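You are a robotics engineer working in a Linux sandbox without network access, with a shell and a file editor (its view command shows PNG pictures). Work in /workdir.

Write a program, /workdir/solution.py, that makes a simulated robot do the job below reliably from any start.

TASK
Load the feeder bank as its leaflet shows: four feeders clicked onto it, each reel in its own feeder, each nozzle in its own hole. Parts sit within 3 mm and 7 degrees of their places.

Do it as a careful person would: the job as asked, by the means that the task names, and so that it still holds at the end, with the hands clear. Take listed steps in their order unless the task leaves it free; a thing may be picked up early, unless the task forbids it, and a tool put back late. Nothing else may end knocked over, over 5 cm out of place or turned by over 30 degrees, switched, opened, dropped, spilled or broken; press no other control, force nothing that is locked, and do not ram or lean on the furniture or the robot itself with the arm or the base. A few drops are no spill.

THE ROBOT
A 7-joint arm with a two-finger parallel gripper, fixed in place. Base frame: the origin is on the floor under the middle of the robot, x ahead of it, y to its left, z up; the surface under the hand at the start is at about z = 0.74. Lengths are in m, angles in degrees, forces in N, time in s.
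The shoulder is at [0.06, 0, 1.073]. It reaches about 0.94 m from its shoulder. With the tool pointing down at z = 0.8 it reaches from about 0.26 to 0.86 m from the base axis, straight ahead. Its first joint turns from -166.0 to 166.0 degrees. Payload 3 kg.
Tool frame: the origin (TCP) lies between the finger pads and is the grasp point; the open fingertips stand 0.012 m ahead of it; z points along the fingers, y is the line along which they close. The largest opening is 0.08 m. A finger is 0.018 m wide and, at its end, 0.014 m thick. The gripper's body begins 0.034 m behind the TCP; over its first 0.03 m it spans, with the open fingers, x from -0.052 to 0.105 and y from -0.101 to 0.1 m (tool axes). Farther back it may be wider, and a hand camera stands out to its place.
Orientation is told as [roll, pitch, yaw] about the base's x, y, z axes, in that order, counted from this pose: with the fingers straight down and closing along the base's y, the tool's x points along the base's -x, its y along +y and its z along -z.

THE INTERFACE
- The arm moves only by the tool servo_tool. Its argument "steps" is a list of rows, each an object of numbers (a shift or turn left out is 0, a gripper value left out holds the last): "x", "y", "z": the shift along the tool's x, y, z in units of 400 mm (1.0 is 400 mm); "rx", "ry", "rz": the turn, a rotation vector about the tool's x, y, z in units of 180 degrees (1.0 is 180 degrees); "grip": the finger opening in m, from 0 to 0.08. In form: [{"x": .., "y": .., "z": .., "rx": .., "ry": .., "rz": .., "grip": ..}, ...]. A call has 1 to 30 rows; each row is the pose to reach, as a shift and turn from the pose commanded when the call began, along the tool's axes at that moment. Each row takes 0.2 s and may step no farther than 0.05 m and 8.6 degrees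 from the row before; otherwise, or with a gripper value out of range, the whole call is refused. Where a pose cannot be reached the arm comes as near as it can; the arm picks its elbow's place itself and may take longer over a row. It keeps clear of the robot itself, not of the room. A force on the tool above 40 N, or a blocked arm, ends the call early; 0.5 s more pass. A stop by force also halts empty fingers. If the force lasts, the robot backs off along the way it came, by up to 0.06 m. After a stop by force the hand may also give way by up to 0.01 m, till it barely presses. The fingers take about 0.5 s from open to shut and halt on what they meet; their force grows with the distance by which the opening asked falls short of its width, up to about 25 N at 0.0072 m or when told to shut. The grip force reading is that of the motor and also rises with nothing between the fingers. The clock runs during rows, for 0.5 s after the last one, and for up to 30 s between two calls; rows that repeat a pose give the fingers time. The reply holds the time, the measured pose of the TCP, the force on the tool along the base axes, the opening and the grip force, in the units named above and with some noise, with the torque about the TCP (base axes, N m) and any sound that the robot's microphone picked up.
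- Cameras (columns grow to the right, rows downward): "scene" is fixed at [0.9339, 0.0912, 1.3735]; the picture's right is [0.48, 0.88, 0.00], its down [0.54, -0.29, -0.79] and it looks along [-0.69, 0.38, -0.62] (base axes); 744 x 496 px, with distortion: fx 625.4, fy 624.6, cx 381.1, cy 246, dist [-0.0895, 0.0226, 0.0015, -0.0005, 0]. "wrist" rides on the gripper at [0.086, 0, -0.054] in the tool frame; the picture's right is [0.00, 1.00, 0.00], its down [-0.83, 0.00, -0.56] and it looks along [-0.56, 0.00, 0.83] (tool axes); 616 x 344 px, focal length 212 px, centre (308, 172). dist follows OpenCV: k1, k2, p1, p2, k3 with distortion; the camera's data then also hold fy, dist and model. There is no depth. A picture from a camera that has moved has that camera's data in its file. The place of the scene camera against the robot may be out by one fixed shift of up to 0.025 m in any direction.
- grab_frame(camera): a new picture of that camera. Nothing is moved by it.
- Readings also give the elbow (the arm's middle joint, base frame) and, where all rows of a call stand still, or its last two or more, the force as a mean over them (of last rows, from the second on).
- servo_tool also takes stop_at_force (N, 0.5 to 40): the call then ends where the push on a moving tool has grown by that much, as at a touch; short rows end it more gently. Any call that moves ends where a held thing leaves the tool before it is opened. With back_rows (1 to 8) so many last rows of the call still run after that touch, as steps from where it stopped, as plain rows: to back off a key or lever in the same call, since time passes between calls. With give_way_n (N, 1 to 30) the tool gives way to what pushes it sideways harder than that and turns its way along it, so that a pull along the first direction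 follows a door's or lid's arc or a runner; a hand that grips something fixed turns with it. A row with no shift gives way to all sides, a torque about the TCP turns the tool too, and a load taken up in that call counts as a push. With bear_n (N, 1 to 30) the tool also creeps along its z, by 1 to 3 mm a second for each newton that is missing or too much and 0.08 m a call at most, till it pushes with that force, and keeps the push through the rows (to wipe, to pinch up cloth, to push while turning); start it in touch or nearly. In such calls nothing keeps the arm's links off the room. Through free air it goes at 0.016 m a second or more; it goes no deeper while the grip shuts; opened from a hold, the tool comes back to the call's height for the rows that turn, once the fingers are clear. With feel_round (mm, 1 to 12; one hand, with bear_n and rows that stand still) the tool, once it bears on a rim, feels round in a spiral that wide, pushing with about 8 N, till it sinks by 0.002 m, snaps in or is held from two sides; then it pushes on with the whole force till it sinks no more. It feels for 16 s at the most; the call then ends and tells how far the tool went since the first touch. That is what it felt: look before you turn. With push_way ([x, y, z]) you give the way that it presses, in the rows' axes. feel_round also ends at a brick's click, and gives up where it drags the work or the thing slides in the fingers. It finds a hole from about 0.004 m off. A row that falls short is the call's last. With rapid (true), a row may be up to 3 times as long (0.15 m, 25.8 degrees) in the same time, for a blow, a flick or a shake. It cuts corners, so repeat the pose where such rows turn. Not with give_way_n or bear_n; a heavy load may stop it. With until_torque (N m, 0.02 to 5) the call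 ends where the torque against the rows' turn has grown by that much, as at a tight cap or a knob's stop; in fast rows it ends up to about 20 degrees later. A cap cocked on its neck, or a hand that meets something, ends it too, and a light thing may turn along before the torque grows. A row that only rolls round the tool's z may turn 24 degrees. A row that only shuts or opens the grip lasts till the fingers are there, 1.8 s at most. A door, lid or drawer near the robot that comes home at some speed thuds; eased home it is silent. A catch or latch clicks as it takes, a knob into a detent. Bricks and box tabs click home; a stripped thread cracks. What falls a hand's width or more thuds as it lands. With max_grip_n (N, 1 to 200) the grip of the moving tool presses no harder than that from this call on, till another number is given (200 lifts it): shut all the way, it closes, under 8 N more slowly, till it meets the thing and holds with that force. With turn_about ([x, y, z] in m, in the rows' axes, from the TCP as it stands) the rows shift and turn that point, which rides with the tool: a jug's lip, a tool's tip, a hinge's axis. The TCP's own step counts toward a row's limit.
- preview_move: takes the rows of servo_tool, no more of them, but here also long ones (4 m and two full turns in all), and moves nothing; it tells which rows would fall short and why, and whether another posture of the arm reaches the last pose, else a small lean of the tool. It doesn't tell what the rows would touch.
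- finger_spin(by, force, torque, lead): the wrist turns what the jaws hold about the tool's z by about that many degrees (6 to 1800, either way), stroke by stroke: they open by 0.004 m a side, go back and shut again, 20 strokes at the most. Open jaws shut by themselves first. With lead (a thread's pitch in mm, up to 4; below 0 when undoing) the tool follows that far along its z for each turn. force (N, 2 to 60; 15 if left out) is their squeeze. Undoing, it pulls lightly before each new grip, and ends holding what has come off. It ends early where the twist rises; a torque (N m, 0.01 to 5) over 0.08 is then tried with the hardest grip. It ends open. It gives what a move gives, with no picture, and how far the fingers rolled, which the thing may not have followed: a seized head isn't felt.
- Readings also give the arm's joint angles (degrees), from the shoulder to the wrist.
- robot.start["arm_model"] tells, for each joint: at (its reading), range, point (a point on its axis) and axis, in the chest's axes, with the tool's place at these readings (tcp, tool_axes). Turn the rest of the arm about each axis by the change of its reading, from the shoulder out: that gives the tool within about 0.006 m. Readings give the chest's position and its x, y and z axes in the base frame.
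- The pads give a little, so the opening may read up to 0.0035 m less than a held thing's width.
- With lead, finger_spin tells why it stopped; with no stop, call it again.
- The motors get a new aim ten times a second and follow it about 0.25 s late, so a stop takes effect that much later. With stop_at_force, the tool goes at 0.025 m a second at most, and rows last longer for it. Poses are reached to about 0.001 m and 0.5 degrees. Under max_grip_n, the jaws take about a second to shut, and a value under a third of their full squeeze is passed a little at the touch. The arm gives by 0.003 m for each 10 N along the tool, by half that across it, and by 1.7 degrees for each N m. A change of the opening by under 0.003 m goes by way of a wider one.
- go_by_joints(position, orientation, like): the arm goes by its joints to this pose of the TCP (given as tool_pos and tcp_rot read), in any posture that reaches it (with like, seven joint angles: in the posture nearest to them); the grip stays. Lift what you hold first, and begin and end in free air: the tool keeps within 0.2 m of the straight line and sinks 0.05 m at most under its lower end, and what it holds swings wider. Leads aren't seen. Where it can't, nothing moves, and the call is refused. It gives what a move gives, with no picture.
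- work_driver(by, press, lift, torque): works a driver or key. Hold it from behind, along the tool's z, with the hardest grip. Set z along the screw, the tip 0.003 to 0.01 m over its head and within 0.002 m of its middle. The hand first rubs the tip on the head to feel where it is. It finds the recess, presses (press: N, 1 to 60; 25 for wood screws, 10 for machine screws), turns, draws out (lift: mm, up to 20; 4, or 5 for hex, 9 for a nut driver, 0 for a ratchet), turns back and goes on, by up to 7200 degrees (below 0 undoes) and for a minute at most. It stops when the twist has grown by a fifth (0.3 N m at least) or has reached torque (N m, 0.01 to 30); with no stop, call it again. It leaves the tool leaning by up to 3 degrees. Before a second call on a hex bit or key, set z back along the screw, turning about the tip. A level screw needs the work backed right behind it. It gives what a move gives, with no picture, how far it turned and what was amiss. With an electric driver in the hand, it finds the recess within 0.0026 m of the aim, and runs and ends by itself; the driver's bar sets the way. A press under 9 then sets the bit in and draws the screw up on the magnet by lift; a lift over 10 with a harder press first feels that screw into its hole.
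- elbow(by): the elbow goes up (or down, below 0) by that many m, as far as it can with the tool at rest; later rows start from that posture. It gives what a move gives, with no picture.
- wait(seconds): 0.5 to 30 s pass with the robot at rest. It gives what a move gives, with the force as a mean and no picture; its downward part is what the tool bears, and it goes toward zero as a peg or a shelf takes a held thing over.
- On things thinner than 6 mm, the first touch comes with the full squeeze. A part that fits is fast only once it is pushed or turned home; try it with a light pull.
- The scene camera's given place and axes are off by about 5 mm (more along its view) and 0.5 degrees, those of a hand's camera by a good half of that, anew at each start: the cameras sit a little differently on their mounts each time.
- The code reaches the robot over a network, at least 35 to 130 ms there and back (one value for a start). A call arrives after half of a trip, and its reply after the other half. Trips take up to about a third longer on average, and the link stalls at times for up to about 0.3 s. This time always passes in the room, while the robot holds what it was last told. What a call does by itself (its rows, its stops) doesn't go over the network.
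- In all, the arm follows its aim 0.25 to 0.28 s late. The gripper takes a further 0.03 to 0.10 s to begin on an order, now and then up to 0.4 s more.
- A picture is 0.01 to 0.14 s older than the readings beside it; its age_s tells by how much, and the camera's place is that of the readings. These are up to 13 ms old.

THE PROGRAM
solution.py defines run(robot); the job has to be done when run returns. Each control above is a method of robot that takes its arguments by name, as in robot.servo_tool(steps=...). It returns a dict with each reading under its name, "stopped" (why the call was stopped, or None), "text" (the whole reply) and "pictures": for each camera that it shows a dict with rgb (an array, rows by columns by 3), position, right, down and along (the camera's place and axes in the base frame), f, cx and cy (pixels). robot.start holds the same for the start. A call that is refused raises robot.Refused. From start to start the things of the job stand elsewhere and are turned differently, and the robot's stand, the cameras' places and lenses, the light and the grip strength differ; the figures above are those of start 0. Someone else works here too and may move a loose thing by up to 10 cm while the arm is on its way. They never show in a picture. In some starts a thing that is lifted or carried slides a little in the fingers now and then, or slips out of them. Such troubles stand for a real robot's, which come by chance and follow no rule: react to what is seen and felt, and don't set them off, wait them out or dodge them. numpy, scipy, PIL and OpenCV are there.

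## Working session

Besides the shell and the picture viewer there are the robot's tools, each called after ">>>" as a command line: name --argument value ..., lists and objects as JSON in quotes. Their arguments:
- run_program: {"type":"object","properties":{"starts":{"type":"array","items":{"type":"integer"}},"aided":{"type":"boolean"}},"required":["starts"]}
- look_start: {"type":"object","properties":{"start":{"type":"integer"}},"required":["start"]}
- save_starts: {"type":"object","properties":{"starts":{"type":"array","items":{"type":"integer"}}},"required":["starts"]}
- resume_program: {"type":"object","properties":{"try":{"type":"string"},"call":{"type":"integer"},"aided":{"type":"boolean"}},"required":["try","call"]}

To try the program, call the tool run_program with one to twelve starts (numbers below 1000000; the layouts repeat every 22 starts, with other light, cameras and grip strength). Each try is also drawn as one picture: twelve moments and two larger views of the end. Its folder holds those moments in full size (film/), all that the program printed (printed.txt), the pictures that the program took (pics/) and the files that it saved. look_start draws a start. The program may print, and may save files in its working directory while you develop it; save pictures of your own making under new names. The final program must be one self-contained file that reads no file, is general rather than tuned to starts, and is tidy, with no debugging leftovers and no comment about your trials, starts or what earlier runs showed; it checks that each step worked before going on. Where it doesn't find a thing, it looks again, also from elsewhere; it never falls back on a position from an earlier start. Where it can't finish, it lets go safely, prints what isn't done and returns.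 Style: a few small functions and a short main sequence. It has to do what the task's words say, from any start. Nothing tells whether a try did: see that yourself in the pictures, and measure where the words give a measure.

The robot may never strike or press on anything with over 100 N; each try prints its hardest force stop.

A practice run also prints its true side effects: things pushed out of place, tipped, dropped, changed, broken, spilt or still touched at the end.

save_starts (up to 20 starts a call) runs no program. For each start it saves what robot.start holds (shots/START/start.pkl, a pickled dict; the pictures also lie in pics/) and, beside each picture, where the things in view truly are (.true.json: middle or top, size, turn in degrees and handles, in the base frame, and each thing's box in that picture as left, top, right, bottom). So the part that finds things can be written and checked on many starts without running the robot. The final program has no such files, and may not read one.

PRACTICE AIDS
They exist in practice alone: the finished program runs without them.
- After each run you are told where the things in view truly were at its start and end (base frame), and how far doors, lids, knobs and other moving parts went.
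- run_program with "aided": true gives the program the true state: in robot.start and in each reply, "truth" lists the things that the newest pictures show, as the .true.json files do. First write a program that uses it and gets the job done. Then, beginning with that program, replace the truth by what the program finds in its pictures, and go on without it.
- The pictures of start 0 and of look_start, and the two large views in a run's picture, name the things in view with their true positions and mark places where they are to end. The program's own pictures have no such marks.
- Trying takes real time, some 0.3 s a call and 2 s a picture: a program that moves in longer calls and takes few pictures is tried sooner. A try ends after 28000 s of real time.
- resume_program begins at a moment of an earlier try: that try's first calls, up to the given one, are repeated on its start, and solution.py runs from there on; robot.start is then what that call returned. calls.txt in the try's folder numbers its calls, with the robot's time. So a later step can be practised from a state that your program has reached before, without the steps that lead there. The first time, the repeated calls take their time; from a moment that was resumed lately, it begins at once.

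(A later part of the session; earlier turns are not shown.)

```bash
cd /workdir && cat dev/shapes.py dev/scene.py
```

```text
# marks: convex parts, each with the channel that shows its outline; boxes: its bulk; rests: how it can lie on a level
Shape = namedtuple("Shape", "marks boxes rests")


def block(x, y, z):
    return np.array(list(itertools.product(x, y, z)), float) * MM


def disc(radius, z, x=0, y=0):
    rim = radius * np.exp(1j * np.radians(np.arange(0, 360, 10)))
    return np.array([(x + p.real, y + p.imag, height) for height in z for p in rim]) * MM


def slab(width, depth, height):
    size = (-width / 2, width / 2), (-depth / 2, depth / 2), (-height, 0)
    return Shape([("grey", block(*size)), ("dark", block(*size))], [box(*size)], [shift(z=height * MM)])


def reel(colour):
    return Shape([(colour, apply(turn(y=90), disc(50, flange))) for flange in ((-5.5, -4.5), (4.5, 5.5))],
                 [box((-5.5, 5.5), (-10, 10), (-10, 10))]
                 + [turn(x=angle) @ box((-5.5, 5.5), (-47, 47), (-20, 20)) for angle in range(0, 180, 45)],
                 [shift(z=0.051), shift(z=0.0055) @ turn(y=90)])


def nozzle(colour):
    return Shape([(colour, disc(7.8, (10, 18))), ("light", disc(4, (31,))), ("dark", np.r_[disc(1, (0,)), disc(3, (10,))])],
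                 [box((-7, 7), (-7, 7), (10, 18)), box((-4, 4), (-4, 4), (6, 32)), box((-2, 2), (-2, 2), (0, 6))],
                 [np.eye(4), shift(z=0.008) @ turn(x=98) @ shift(z=-0.014)])


LANES = (-54, -18, 18, 54)
SIDES = (-1, 1)
LEAN = turn(x=-28.4)
SHAPES = {
    "bank": Shape([("grey", block((-78, 78), (-95, 95), (0,)))]
                  + [("dark", disc(radius, (0,), x, -79)) for x in (-24, 24) for radius in (7.8, 2.8)]
                  + [("dark", disc(radius, (0,), x, y)) for x in LANES for radius, y in ((2.6, -42), (1.8, 58))],
                  [box((-78, 78), (-95, 95), (-22, 0))], [shift(z=0.022)]),
    "leaflet": Shape([("white", apply(LEAN, block((-210, 210), (0,), (0, 297))))],
                     [LEAN @ box((-210, 210), (0, 4), (0, 297)), LEAN @ box((-210, 210), (0, 90), (0, 220))], [np.eye(4)]),
    "feeder stand": slab(140, 170, 13),
    "reel stand": slab(136, 186, 23),
    "feeder": Shape([("light", block((-4.5, 4.5), (-71.2, -41), (46,)))]
                    + [("dark", block((side * 8.4,), (-75, -32.7), (12.5, 45.5))) for side in SIDES]
                    + [("grey", block((side * 9,), (-74.5, 76), (0, 44.5))) for side in SIDES]
                    + [("light", block((side * 7.3, side * 9.2), (-33, 76), (43.5,))) for side in SIDES],
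                    [box((-9, 9), (-75, 76), (0, 44)), box((-8.5, 8.5), (-76, -33), (12, 46))]
                    + [box((-2.5, 2.5), (y - 2.5, y + 2.5), (-8, 0)) for y in (-55, 45)],
                    [shift(z=0.076) @ turn(x=-90) @ shift(z=-0.022)]
                    + [shift(z=0.009) @ turn(y=side * 90) @ shift(z=-0.022) for side in SIDES]),
    **{colour + " reel": reel(colour) for colour in ("blue", "red", "yellow", "white")},
    **{colour + " nozzle": nozzle(colour) for colour in ("green", "orange")},
}

# For a fallen part. blobs: channel, size, place on the part (mm), how many to try; angles: ranges of yaw, pitch and roll
Cues = namedtuple("Cues", "blobs faces angles")
CUES = {
    "feeder": Cues([("green", 0.008, (0, -76, 28), 3), ("dark", 0.014, (0, -54, 29), 6)],
                   [("dark", block((-8.4, 8.4), (-75.5, -32.7), (12.5, 45.5))), SHAPES["feeder"].marks[0],
                    ("green", block((-6, 6), (-76.3,), (19, 37.5)))]
                   + [("edge", corners) for channel, corners in SHAPES["feeder"].marks if channel == "grey"],
                   [(0, 360), (-45, 45), (0, 360)]),
    **{name: Cues([(name.split()[0], 0.03, (0, 0, 0), 4)], shape.marks, [(0, 360), (0, 0), (0, 90)])
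       for name, shape in SHAPES.items() if name.endswith("reel")},
    **{name: Cues([(name.split()[0], 0.008, (0, 0, 14), 2)], shape.marks, [(0, 360), (60, 110), (0, 0)])
       for name, shape in SHAPES.items() if name.endswith("nozzle")},
}
PLACES = ([("feeder", shift(x * MM, 0.013)) for x in (-18, 18, -54, 54)]
          + [(colour + " reel", shift(x * MM, 0.0345, 0.062))
             for colour, x in (("white", -18), ("blue", -54), ("yellow", 54), ("red", 18))]
          + [(colour + " nozzle", shift(x * MM, -0.079, -0.010)) for colour, x in (("green", -24), ("orange", 24))])


def on_its_side(shape, pose):
    return shape is SHAPES["feeder"] and abs(pose[2, 0]) > 0.7


def marks(shape, pose):
    """The shape's marks in a pose. A feeder's metal side shows bright only while it faces up."""
    found = shape.marks
    if on_its_side(shape, pose):
        side = (9 * np.sign(pose[2, 0]),)
        found = found[1:5] + [("light", block(side, (-32, 76), (0, 44.5))), ("light", block(side, (-74.5, -32), (0, 12)))]
    return [(channel, apply(pose, corners)) for channel, corners in found]


class Thing:
    def __init__(self, name, pose):
        self.name, self.kind, self.shape, self.pose = name, name.split()[-1], SHAPES[name], pose
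        self.support = self.in_view = 0

    def boxes(self, pose=None):
        return [(self.pose if pose is None else pose) @ part for part in self.shape.boxes]

    def middle(self):
        return self.boxes()[0][:3, 3]


STOCK = {"bank": 1, "leaflet": 1, "feeder stand": 1, "reel stand": 1, **Counter(name for name, _ in PLACES)}
SURE = {"bank": 0.45, "leaflet": 0.35, "stand": 0.44, "feeder": 0.38, "reel": 0.42, "nozzle": 0.42}
SLOTS = {"feeder": ("feeder stand", shift()), "reel": ("reel stand", shift(y=0.031, z=0.03))}
RING = [(0.52, -25, 0), (0.52, 0, 0), (0.52, 25, 0), (0.74, 18, 180), (0.74, 0, 180), (0.74, -18, 180)]
MOUNT = (5, 5, 8, 0.5, 0.5, 0.5)
UNSEEN = shift(z=TABLE) @ box((-1500, 1500), (-1500, 1500), (0, 280))


def overhead(radius, bearing, yaw=0):
    return turn(z=bearing) @ shift(radius, 0, TABLE + 0.33) @ turn(z=yaw) @ DOWN


def sure(thing):
    """The share of its outline that has to show for a thing to count as found."""
    return 0.52 if on_its_side(thing.shape, thing.pose) else SURE[thing.kind]


class Scene:
    """The things on the table, as the hand's camera has shown them."""

    def __init__(self, arm):
        self.arm, self.things, self.views = arm, [], []
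        self.bank = self.map = self.mat = self.suspect = None
        self.calibrated = False
        picture = arm.robot.start["pictures"]["wrist"]
        camera = shift(*picture["position"])
        camera[:3, :3] = np.transpose([picture[axis] for axis in ("right", "down", "along")])
        self.mount = inv(arm.pose) @ camera

    def named(self, name):
        return [thing for thing in self.things if thing.name == name]

    def bulk(self, *but):
        return [part for thing in self.things if thing not in but for part in thing.boxes()]

    def cores(self):
        return [thing.boxes()[0] for thing in self.things] + [TABLE_TOP]

    def snap(self):
        picture = self.arm.robot.grab_frame(camera="wrist")["pictures"]["wrist"]
        if self.mat is None:
            self.mat = mat_colour(picture["rgb"])
        return View(picture, self.arm.pose, self.arm.opening, self.mount, MAT * 150 if self.mat is None else self.mat)

    def look_from(self, poses, obstacles):
        """Views from those of the poses that the hand can get to."""
        for pose in poses:
            if self.arm.chain.solve(pose) is not None and gaps([pose @ part for part in HAND], obstacles).min() > 30:
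                self.arm.travel(pose, obstacles)
                yield self.snap()

    def look_closely(self, point):
        """Views of a point from close by and from several sides."""
        poses = [shift(*point) @ turn(z=heading(point) + yaw) @ turn(y=pitch) @ DOWN @ shift(z=-0.18)
                 for yaw, pitch in ((180, 0), (90, 30), (-90, 30), (0, 30))]
        return self.look_from(poses, self.bulk() + [shift(z=-0.13 if self.named("leaflet") else 0) @ UNSEEN])

    def sweep(self):
        """Looks along the table, outward from the hand's bearing, until the bank shows."""
        bearing, shape = heading(self.arm.pose[:3, 3]), SHAPES["bank"]
        poses = [overhead(radius, bearing + offset) for radius in (0.58, 0.74) for offset in (0, -35, 35, -70, 70)]
        for view in self.look_from(poses, [UNSEEN]):
            for guess in Map([view], self.arm.pose[:2, 3], 0.33).guesses(shape, shape.rests[0], 3, [TABLE_TOP]):
                bank = Thing("bank", guess)
                if fit(bank, [view], [], (20, 20, 10, 0.5, 0.5, 15)) > sure(bank):
                    return Thing("bank", level(bank.pose, shape.rests[0]))
        raise Trouble("the bank is not to be seen")

    def calibrate(self):
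        """Works out how the camera sits on the hand: from the bank seen from afar, then from close by."""
        fit(self.bank, self.views, [], FLAT, 10, MOUNT)
        self.find("leaflet", [])
        self.views += itertools.islice(self.look_closely(self.bank.pose[:3, 3]), 3)
        for reach in (6, 3):
            self.calibrated = fit(self.bank, self.views, [], FLAT, reach, MOUNT) > 0.6
        if not self.calibrated:
            self.bank, self.things = None, []
            raise Trouble("the views of the bank do not agree")
        self.mount = inv(self.views[0].hand) @ self.views[0].pose
        self.map = Map(self.views, self.bank.pose[:2, 3], 0.46)

    def slots(self, name):
        """The poses in which the bank and the stands would hold a part."""
        poses = [self.bank.pose @ place for part, place in PLACES if part == name]
        stand, place = SLOTS.get(name.split()[-1], (None, None))
        return poses + [holder.pose @ turn(z=yaw) @ shift(x * MM) @ place
                        for holder in self.named(stand) for yaw in (0, 180) for x in (-51, -17, 17, 51)]

    def accept(self, name, poses, spread, stale, doubt=1.0):
        """Takes in the best of these poses that the views bear out."""
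        candidates = [Thing(name, pose) for pose in poses if name in self.missing()]
        for thing in candidates:
            fit(thing, self.views, self.bulk() + stale, spread)
        for thing in sorted(candidates, key=lambda thing: -thing.support / sure(thing)):
            shown = thing.support > doubt * sure(thing) and thing.in_view > 20 * len(thing.shape.marks)
            sunk = thing.kind == "reel" and gaps(thing.boxes(), [TABLE_TOP]).min() < -5
            if shown and not sunk and gaps(thing.boxes()[:1], self.cores())[0] > -4 and name in self.missing():
                self.things.append(thing)

    def find(self, name, before, thorough=True):
        """Looks for the things of one name: in the slots and where they were; if thorough, on all level ground too."""
        shape, part = SHAPES[name], name in dict(PLACES)
        spread, former = FREE if part else FLAT, [thing.pose for thing in before if thing.name == name]
        stale = [bulk for thing in before if thing.name != name and not self.named(thing.name) for bulk in thing.boxes()]
        self.accept(name, self.slots(name), FLAT, stale, 0.8)
        self.accept(name, former, spread, stale, 1.25)
        for height in (0, 0.022, 0.013) if part else (0,):
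            if thorough and name in self.missing():
                guesses = [self.map.guesses(shape, shift(z=height) @ rest, 2 if name == "leaflet" else 6, self.cores())
                           for rest in shape.rests]
                self.accept(name, sum(guesses, former), spread, stale)
        if thorough:
            self.accept(name, former, spread, stale, 0.8)

    def search(self, suspect):
        """Looks closely round the site of a mishap, where parts may now lie in any pose."""
        site = suspect.pose[:2, 3] * min(1, 0.75 / np.hypot(*suspect.pose[:2, 3]))
        self.views += self.look_closely([*site, TABLE + 0.025])
        alike_named = sorted(self.named(suspect.name), key=lambda thing: thing.support / sure(thing))
        doubtful = [] if suspect.name in self.missing() else alike_named[:1]
        self.things = [thing for thing in self.things if thing not in doubtful]
        for name in CUES:
            if name in self.missing():
                poses = Hunt(name, self.views, self.cores()).guesses(Map(self.views, suspect.pose[:2, 3], 0.18), self.bulk())
                self.accept(name, poses + [thing.pose for thing in doubtful if thing.name == name], FREE, [], 0.85)

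    def missing(self):
        return [name for name, count in STOCK.items() if len(self.named(name)) < count]

    def survey(self):
        """Finds all things afresh, and looks again from elsewhere while any is missing."""
        self.arm.grip(0.08)
        self.bank = self.bank or self.sweep()
        before, self.things, self.views = self.things or [self.bank], [], []
        for twist in (0, 70, -70):
            poses = [overhead(radius, heading(self.bank.middle()) + offset, yaw + twist) for radius, offset, yaw in RING]
            self.views += self.look_from(poses, [UNSEEN])
            self.map = Map(self.views, self.bank.pose[:2, 3], 0.46)
            if not self.calibrated:
                self.calibrate()
            for thorough, name in itertools.product((False, True), self.missing()):
                self.find(name, before, thorough)
                self.bank = (self.named("bank") or [self.bank])[0]
            if self.suspect and twist == 0:
                self.search(self.suspect)
            if not self.missing():
                return

    def confirm(self, thing, view, slack=0.005):
        """Fits a thing anew in a close view, which has to show it about where it was thought to be."""
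        seen = Thing(thing.name, thing.pose)
        fit(seen, [view], self.bulk(thing), (3, 3, 0.3, 0.1, 0.1, 3), 5)
        if seen.in_view < 12:
            return thing.pose
        if seen.support < 0.65 * sure(thing) or np.linalg.norm(seen.middle() - thing.middle()) > slack:
            raise Trouble(f"the {thing.name} is not where it should be")
        return seen.pose

    def free_spots(self, thing):
        """The roomiest points on the mat within easy reach, each with a cost."""
        mat = (self.map.window("mat", 0, 0, 0) > 0.5).astype("u1")
        room = cv2.distanceTransform(mat, cv2.DIST_L2, 5) * Map.CELL / MM
        cells = np.argwhere(room[::10, ::10] > 25) * 10
        points = self.map.corner + np.c_[cells, 0 * cells[:, 0]] * Map.CELL
        apart = gaps([shift(*point) @ box((-1, 1), (-1, 1), (0, 150)) for point in points], self.bulk(thing), 200)
        costs = 60 / np.clip(np.minimum(apart, room[tuple(cells.T)]), 1, 120) + 60 / np.clip(apart, 1, 200)
        costs += 30 * (np.hypot(*points.T[:2]) - 0.58) ** 2
        spots = []
        for k in np.argsort(costs):
            if all(np.linalg.norm(points[k] - other) > 0.05 for _, other in spots):
                spots.append((costs[k], points[k]))
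        return spots[:8]
```

```bash
cd /workdir && cat dev/plan.py dev/job.py
```

```text
@dataclasses.dataclass
class Grasp:
    """The tool's pose in a thing's frame, the width there, how unwelcome this hold is, and the hold it swings into."""

    pose: np.ndarray
    width: float
    cost: float
    then: object = None


Move = namedtuple("Move", "cost thing grasp goal")
BACK = 0.06
HOVER = 0.05
FLIPS = (90, -90)


def across(y, z, lean, flip):
    """The tool's pose where it grips across a thing's x axis, at y and z (mm)."""
    return shift(0, y * MM, z * MM) @ turn(x=lean) @ turn(z=flip) @ DOWN


def dip(lean):
    """How far (mm) a leaning fingertip reaches below the TCP."""
    return 13 * np.cos(np.radians(lean)) + 9 * np.sin(np.radians(abs(lean)))


def pinch(roll, skew, depth, flip):
    """A hold on a sloping reel: one fingertip reaches under the rim, askew to the reel, and the other bears on its face."""
    width = (11 + depth * np.sin(np.radians(skew))) / np.cos(np.radians(skew)) * MM
    rim = turn(z=180) @ turn(x=roll) @ shift(-0.0055, 0, 0.05) @ turn(y=skew)
    return Grasp(rim @ shift(width / 2, 0, (12 - depth) * MM) @ turn(z=flip) @ DOWN, width, 4 + skew / 12 - depth / 2, HANGING)


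def askew(grasps):
    """These holds, and each with the hand tipped to either side, for a thing that rights itself as the fingers shut."""
    return grasps + [Grasp(grasp.pose @ turn(x=angle), grasp.width + 7 * MM, grasp.cost + 3, grasp)
                     for grasp in grasps for angle in (-14, 14)]


def usable(name, grasps):
    return [grasp for grasp in grasps
            if gaps([grasp.pose @ part for part in HAND + fingers(grasp.width + 3 * MM)], SHAPES[name].boxes).min() > 0.3]


FALLEN, PROPPED = (Grasp(across(0, 14, -tilt, 90) @ shift(-0.002, 0, -0.008), 0.0155, 0) for tilt in (98, 35))
HANGING = Grasp(across(0, 57, 0, 90), 0.011, 0)
PINCHES = [pinch(*key) for key in itertools.product(range(0, 360, 15), (45, 55, 63, 70), (5, 8, 11), FLIPS)]
GRASPS = {
    "feeder": usable("feeder", askew([
        Grasp(across(y, z, lean, flip), 0.018, abs(y + 5) / 30 + abs(lean) / 30 + abs(z - 41) / 15 + (flip < 0) / 3)
        for y, z, lean, flip in itertools.product((-45, -25, -5, 15), (45, 41), (-30, -15, 0, 15, 30, 45), FLIPS)] + [
        Grasp(turn(y=180) @ across(y, -4, lean, flip), 0.018, 2 + abs(y + 5) / 30 + abs(lean) / 30)
        for y, lean, flip in itertools.product((-30, -5, 20), range(-45, 46, 15), FLIPS)]) + [
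        Grasp(shift(z=0.0225) @ turn(y=90 * side) @ across(y, dip(lean) + lift - 9, lean, flip), 0.045,
              abs(y + 36) / 30 + abs(lean - 25) / 60 + lift / 4)
        for side, y, lean, lift, flip
        in itertools.product(SIDES, (-67, -36, -15, 10, 35, 62), (-15, 5, 18, 30), (1.5, 6, 10), FLIPS)]),
    "reel": askew([Grasp(turn(x=lean) @ across(0, z, 0, flip), 0.011, abs(lean) / 30 + (z - 41) / 4)
                   for lean, z, flip in itertools.product(range(-60, 61, 15), (41, 54), FLIPS)]),
    "nozzle": [Grasp(turn(z=spin) @ across(-lean / 7, 21 + dip(lean), lean, flip), 0.008, lean / 25)
               for spin in range(0, 360, 15) for lean, flip in [(0, 90), *itertools.product((20, 40), FLIPS)]]
    + [Grasp(turn(z=spin) @ across(0, 14, -98 + lean, flip) @ shift(z=-0.0095), 0.0155, 2 + abs(lean) / 20)
       for spin, lean, flip in itertools.product((0, -9, 9), (0, -20, 20), FLIPS)]
    + [Grasp(across(0, 16, -tilt, flip) @ shift(z=-0.009), 0.032, 4) for tilt in (94, 102) for flip in (0, 180)],
}
PRESSES = [Grasp(across(y, top + 5 + dip(lean), lean, flip), 0, top / 40 + abs(lean) / 20)
           for y, top in ((-5, 42), (21.5, 112)) for lean in (0, -15, 15, -30, 30) for flip in FLIPS]


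def play(hand, width, others):
    """The room (m) that each open finger can leave to the thing while it keeps about as much to the others."""
    room = 0
    for spare, share in ((0.25, 1), (3.2, 1.8), (7, 4), (13, 7)):
        if gaps([hand @ part for part in fingers(width + 2 * spare * MM)], others + [TABLE_TOP]).min() < 0:
            break
        room = share * MM
    return room


def effort(chain, pose, grasp, others):
    """How awkward it is to hold a thing at this pose; endless where the hand does not fit or cannot reach."""
    hand, solid = pose @ grasp.pose, others + [TABLE_TOP]
    body = gaps([hand @ shift(z=-back) @ part for back in (0, BACK) for part in HAND], solid).min()
    room = body > 3 and play(hand, grasp.width, others)
    joints = chain.solve(hand) if room else None
    backed = chain.solve(shift(z=0.02) @ hand @ shift(z=-BACK), joints) if joints is not None else None
    if backed is None:
        return np.inf
    wrist = gaps([chain.forearm(joints)] + [hand @ part for part in HAND[-2:]], solid, 60).min()
    if wrist < 12:
        return np.inf
    return MM / room + 10 / min(body, 30) + 30 / min(wrist, 60) - 0.97 + max(chain.strain(joints), chain.strain(backed))


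def plan(scene, thing, goals, limit=12, grasps=None):
    """The cheapest move of a thing to one of the goals, which are (cost, pose); None if none is under the limit."""
    chain, others, best = scene.arm.chain, scene.bulk(thing), None
    goals = sorted(goals, key=lambda goal: goal[0])
    for grasp in sorted(grasps or GRASPS[thing.kind], key=lambda grasp: grasp.cost):
        if not goals or grasp.cost + goals[0][0] > limit:
            break
        eye = (thing.pose @ grasp.pose @ shift(z=-BACK) @ scene.mount)[:3, 3]
        pick_cost = grasp.cost + effort(chain, thing.pose, grasp, others) + hidden(thing.middle()[None], eye, others)[0]
        for goal_cost, goal in goals:
            if pick_cost + goal_cost < limit:
                cost = pick_cost + goal_cost + effort(chain, goal, grasp.then or grasp, others)
                if cost < limit:
                    best, limit = Move(cost, thing, grasp, goal), cost - 0.15
    return best


def seats(scene, thing, place):
    """The poses in which a part fills its place; a reel is to keep its face and its turn where it can."""
    goal = scene.bank.pose @ place
    if thing.kind == "nozzle":
        return [(0, goal @ turn(z=spin)) for spin in range(0, 360, 15)]
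    if thing.kind == "reel":
        facing = goal @ turn(z=180 * (thing.pose[:3, 0] @ goal[:3, 0] < 0))
        return [(flip / 60 + abs(roll) / 5, facing @ turn(z=flip) @ turn(x=roll))
                for flip in (0, 180) for roll in (0, -15, 15, -30, 30)]
    return [(0, goal)]


def stopovers(scene, thing, rest, onward):
    """Poses on free mat in which a part can wait, costed by how well it can be taken on to the onward goals."""
    chain, others = scene.arm.chain, scene.bulk(thing)
    grasps = [grasp for grasp in GRASPS[thing.kind] if not grasp.then
              and gaps([shift(z=TABLE) @ rest @ grasp.pose @ part for part in HAND], [TABLE_TOP]).min() > 10]
    costs = [(grasp.cost + effort(chain, goal, grasp, others), grasp) for grasp in grasps for _, goal in onward[:1]]
    best = [entry for entry in sorted(costs, key=lambda entry: entry[0]) if entry[0] < np.inf][:3]
    goals = []
    for (spot_cost, spot), yaw in itertools.product(scene.free_spots(thing), range(0, 360, 30)):
        pose = shift(*spot) @ turn(z=yaw) @ rest
        if gaps(thing.boxes(pose), others).min() > 20:
            goals.append((spot_cost + min((effort(chain, pose, grasp, others) + cost - best[0][0] for cost, grasp in best),
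                                          default=0), pose))
    return goals


def ledges(scene):
    """Poses beside the reel stand in which a lying nozzle's stem overhangs the stand's edge."""
    return [(0, stand.pose @ turn(z=yaw) @ shift(x, half + 0.0105, -0.016) @ SHAPES["green nozzle"].rests[1])
            for stand in scene.named("reel stand") for yaw, half in ((0, 0.093), (90, 0.068), (180, 0.093), (270, 0.068))
            for x in (0, -0.05, 0.05)]


def detour(scene, thing, place):
    """A move that leaves the part upright on free mat, or failing that lying there as it lies now."""
    rests, grasps = thing.shape.rests, GRASPS[thing.kind] + (PINCHES if thing.kind == "reel" else [])
    for rest in (rests[0], max(rests, key=lambda rest: rest[2, :3] @ thing.pose[2, :3])):
        move = plan(scene, thing, stopovers(scene, thing, rest, seats(scene, thing, place)), grasps=grasps)
        if move:
            return move
    return None


def enter(arm, hand, way):
    """Creeps along a way in to a pose, and tries a little to either side where it meets something."""
    for side in (0, 1, -1, 2, -2):
        aim = hand @ shift(y=side * MM)
        arm.jump(shift(*-way) @ aim)
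        if arm.creep(aim):
            return
        arm.creep(shift(*-way) @ aim, 0.04)
    raise Trouble("the way in is blocked")


def pick(scene, thing, grasp):
    arm = scene.arm
    opening = grasp.width + 2 * play(thing.pose @ grasp.pose, grasp.width, scene.bulk(thing))
    arm.grip(opening)
    arm.travel(thing.pose @ grasp.pose @ shift(z=-BACK), scene.bulk())
    thing.pose = scene.confirm(thing, scene.snap())
    hand = thing.pose @ grasp.pose
    enter(arm, hand, hand[:3, 2] * 0.03)
    arm.grip(0)
    hold = grasp.then or grasp
    if not 0.85 * hold.width < arm.opening < grasp.width + 3 * MM:
        arm.grip(opening)
        raise Trouble(f"the fingers have not closed on the {thing.name}")
    arm.held, arm.grasp, arm.origin = thing, hold, thing.pose
    arm.slide([0, 0, 0.09 if hold is HANGING else 0.03])


def regard(scene, view):
    """Corrects the grasp if the view shows that the held thing has shifted in the fingers."""
    arm, seen = scene.arm, Thing(scene.arm.held.name, scene.arm.held.pose)
    if seen.kind != "reel":
        fit(seen, [view], [], (6, 0.5, 6, 0.3, 8, 0.3), 10, frame=arm.pose)
        if seen.support > 0.55 and not alike(seen.pose, arm.held.pose, 0.0025, 2):
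            arm.grasp = dataclasses.replace(arm.grasp, pose=inv(seen.pose) @ arm.pose)


def bring(scene, goal):
    """Carries the held thing over a goal, checks the grasp, and gives the view from there."""
    arm = scene.arm
    arm.travel(shift(z=HOVER) @ goal @ arm.grasp.pose, scene.bulk(arm.held))
    view = scene.snap()
    regard(scene, view)
    arm.jump(shift(z=HOVER) @ goal @ arm.grasp.pose)
    return view


def lower(arm, goal):
    """Lowers the held thing until it rests at the goal."""
    enter(arm, shift(z=0.012) @ goal @ arm.grasp.pose, np.array([0, 0, 0.012 - HOVER]))
    arm.bear(3, 0.022)


def insert(arm, goal):
    """Brings the held thing's pins or tip home in their holes, and feels for the holes where it misses them."""
    hand, clicks = goal @ arm.grasp.pose, arm.clicks
    force, slack = (8, 0.0035) if arm.held.kind == "feeder" else (3, 0.0065)

    def home():
        return arm.clicks > clicks or (arm.pose - hand)[2, 3] < slack

    for offset in (0, 4, -4):
        aim = shift(*np.cross(hand[:3, 1], [0, 0, offset * MM])) @ hand
        arm.creep(shift(z=0.02) @ aim, 0.015)
        if arm.creep(shift(z=0.004) @ aim, 0.004):
            arm.bear(force, 0.014)
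        if not home():
            arm.feel()
            arm.bear(force, 0.014)
        if home():
            return
        arm.slide([0, 0, 0.012])
    raise Trouble(f"the {arm.held.name} does not go in")


def release(scene, load):
    """Opens the fingers while they still push down a little, and backs off."""
    arm, thing = scene.arm, scene.arm.held
    arm.ease(load)
    arm.grip(0, 5)
    arm.held = None
    arm.grip(arm.grasp.width + 2 * max(play(arm.pose, arm.grasp.width, scene.bulk(thing)), 1.6 * MM))
    arm.creep(arm.pose @ shift(z=-0.024), 0.008)
    arm.creep(arm.pose @ shift(z=0.024 - BACK), 0.04)


def put_down(scene, goal):
    thing = scene.arm.held
    bring(scene, goal)
    lower(scene.arm, goal)
    release(scene, 1)
    thing.pose = shift(*(thing.pose - goal)[:2, 3]) @ goal
    thing.pose = scene.confirm(thing, scene.snap())


def set_aside(scene, move):
    pick(scene, move.thing, move.grasp)
    put_down(scene, move.goal)


def prop_up(scene, move):
    """Lets an edge turn a fallen nozzle in the lightly shut fingers, far enough for the hand to stand it up."""
    arm, thing = scene.arm, move.thing
    pick(scene, thing, move.grasp)
    bring(scene, move.goal)
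    arm.creep(shift(z=0.02) @ move.goal @ arm.grasp.pose, 0.015)
    arm.grip(0, 4)
    arm.creep(move.goal @ arm.grasp.pose, 0.004)
    arm.grip(0)
    arm.grasp = PROPPED
    arm.creep(shift(z=0.04) @ arm.pose @ shift(-0.01), 0.02)
    move = plan(scene, thing, stopovers(scene, thing, np.eye(4), []), grasps=[PROPPED])
    if not move:
        raise Trouble(f"there is no room to stand the {thing.name} up")
    put_down(scene, move.goal)


def mount(scene, move):
    arm, thing = scene.arm, move.thing
    pick(scene, thing, move.grasp)
    scene.confirm(scene.bank, bring(scene, move.goal), 0.003)
    (lower if thing.kind == "reel" else insert)(arm, move.goal)
    release(scene, 5 if thing.kind == "feeder" else 1)
    thing.pose = move.goal
    scene.confirm(thing, scene.snap(), 0.004)


def attempt(action, scene, move):
    """Carries out a move; a grasp that leads to trouble is less likely to be chosen again."""
    move.grasp.cost += 0.6
    scene.suspect = move.thing
    action(scene, move)
    move.grasp.cost -= 0.6
    scene.suspect = None


def seated(scene):
    """The parts that sit in their places, by the number of the place."""
    return {index: thing for index, (name, place) in enumerate(PLACES) for thing in scene.named(name)
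            if np.linalg.norm((scene.bank.pose @ place - thing.pose)[:3, 3]) < 0.005}


def advance(scene, parts, place):
    """Mounts one of the parts, or else stands one up or moves it to free ground; tells whether any could be moved."""
    direct = [move for thing in parts if (move := plan(scene, thing, seats(scene, thing, place)))]
    if direct:
        attempt(mount, scene, min(direct, key=lambda move: move.cost))
        return True
    for thing in parts:
        if thing.kind == "nozzle" and thing.pose[2, 2] < 0.5 and (move := plan(scene, thing, ledges(scene), grasps=[FALLEN])):
            attempt(prop_up, scene, move)
            return True
        if move := detour(scene, thing, place):
            attempt(set_aside, scene, move)
            return True
    return False


def make_room(scene, parts):
    """Sets aside the loose part that is nearest to parts which cannot be taken; tells whether it could."""
    near = {other: gaps(other.boxes(), thing.boxes(), 90).min() for thing in parts for other in scene.things
            if other.name in dict(PLACES) and other not in parts + list(seated(scene).values())}
    for other in sorted(near, key=near.get):
        if near[other] < 90 and (move := detour(scene, other, dict(PLACES)[other.name])):
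            attempt(set_aside, scene, move)
            return True
    return False


def fill(scene, index):
    """Fills one place, with a fallen part rather than a standing one."""
    name, place = PLACES[index]
    for _ in range(6):
        loose = [thing for thing in scene.named(name) if thing not in seated(scene).values()]
        stowed = [thing for thing in loose if any(alike(thing.pose, slot, 0.008, 10) for slot in scene.slots(name))]
        fallen = [thing for thing in loose if thing not in stowed]
        if not (advance(scene, fallen, place) or advance(scene, stowed, place) or make_room(scene, loose)):
            break
        if index in seated(scene):
            return
    raise Trouble(f"no {name} can be taken to its place")


def secure(scene):
    """Once all feeders are on the bank, presses on one after the other until all have been heard to click in."""
    arm, feeders = scene.arm, [thing for thing in seated(scene).values() if thing.kind == "feeder"]
    for force, feeder in itertools.product((6, 12), feeders):
        if arm.clicks < len(feeders) == STOCK["feeder"] and (move := plan(scene, feeder, [(0, feeder.pose)], grasps=PRESSES)):
            hand = feeder.pose @ move.grasp.pose
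            arm.grip(0)
            arm.travel(hand @ shift(z=-0.03), scene.bulk())
            arm.creep(hand, 0.01)
            arm.bear(force, 0.015)
            arm.creep(hand @ shift(z=-0.04), 0.02)
    if arm.clicks < len(feeders) == STOCK["feeder"]:
        print("A feeder was pressed home but not heard to click.")
        arm.clicks = len(feeders)


def free_nozzles(scene):
    """Moves aside any nozzle that the loaded bank would make hard to get at."""
    later = copy.copy(scene)
    later.things = [thing for thing in scene.things if thing.kind not in ("feeder", "reel")]
    later.things += [Thing(name, scene.bank.pose @ place) for name, place in PLACES if "nozzle" not in name]
    for name, place in PLACES:
        for thing in scene.named(name) if "nozzle" in name else []:
            now = thing not in seated(scene).values() and plan(scene, thing, [(0, thing.pose)])
            if now and not plan(later, thing, [(0, thing.pose)], now.cost + 3) and (move := detour(scene, thing, place)):
                attempt(set_aside, scene, move)


def let_go(scene):
    """Puts back what is in the hand and backs away."""
    arm = scene.arm
    with contextlib.suppress(Trouble, arm.robot.Refused):
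        if arm.held and effort(arm.chain, arm.origin, arm.grasp, scene.bulk(arm.held)) < np.inf:
            arm.slide([0, 0, 0.02])
            bring(scene, arm.origin)
            lower(arm, arm.origin)
    with contextlib.suppress(Trouble, arm.robot.Refused):
        if arm.held:
            arm.slide([0, 0, -0.06], 0.002, stop_at_force=3)
            release(scene, 1)
    arm.held = None
    with contextlib.suppress(Trouble, arm.robot.Refused):
        arm.slide([0, 0, 0.05])
        arm.travel(overhead(0.55, heading(arm.pose[:3, 3])), scene.bulk() or [UNSEEN])


def run(robot):
    scene, troubles = Scene(Arm(robot)), Counter()
    while troubles.total() < 12 and max(troubles.values(), default=0) < 3:
        try:
            scene.survey()
            secure(scene)
            if len(seated(scene)) == len(PLACES):
                break
            free_nozzles(scene)
            for index in range(len(PLACES)):
                if index not in seated(scene):
                    fill(scene, index)
                    secure(scene)
            troubles["a part does not stay in place"] += 1
        except (Trouble, robot.Refused) as trouble:
            print(f"Looking again: {trouble}.")
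            troubles[str(trouble), len(seated(scene))] += 1
            let_go(scene)
    undone = [name for index, (name, _) in enumerate(PLACES) if index not in seated(scene)]
    print("Not in place: " + ", ".join(undone) + "." if undone else "The bank is loaded.")
```

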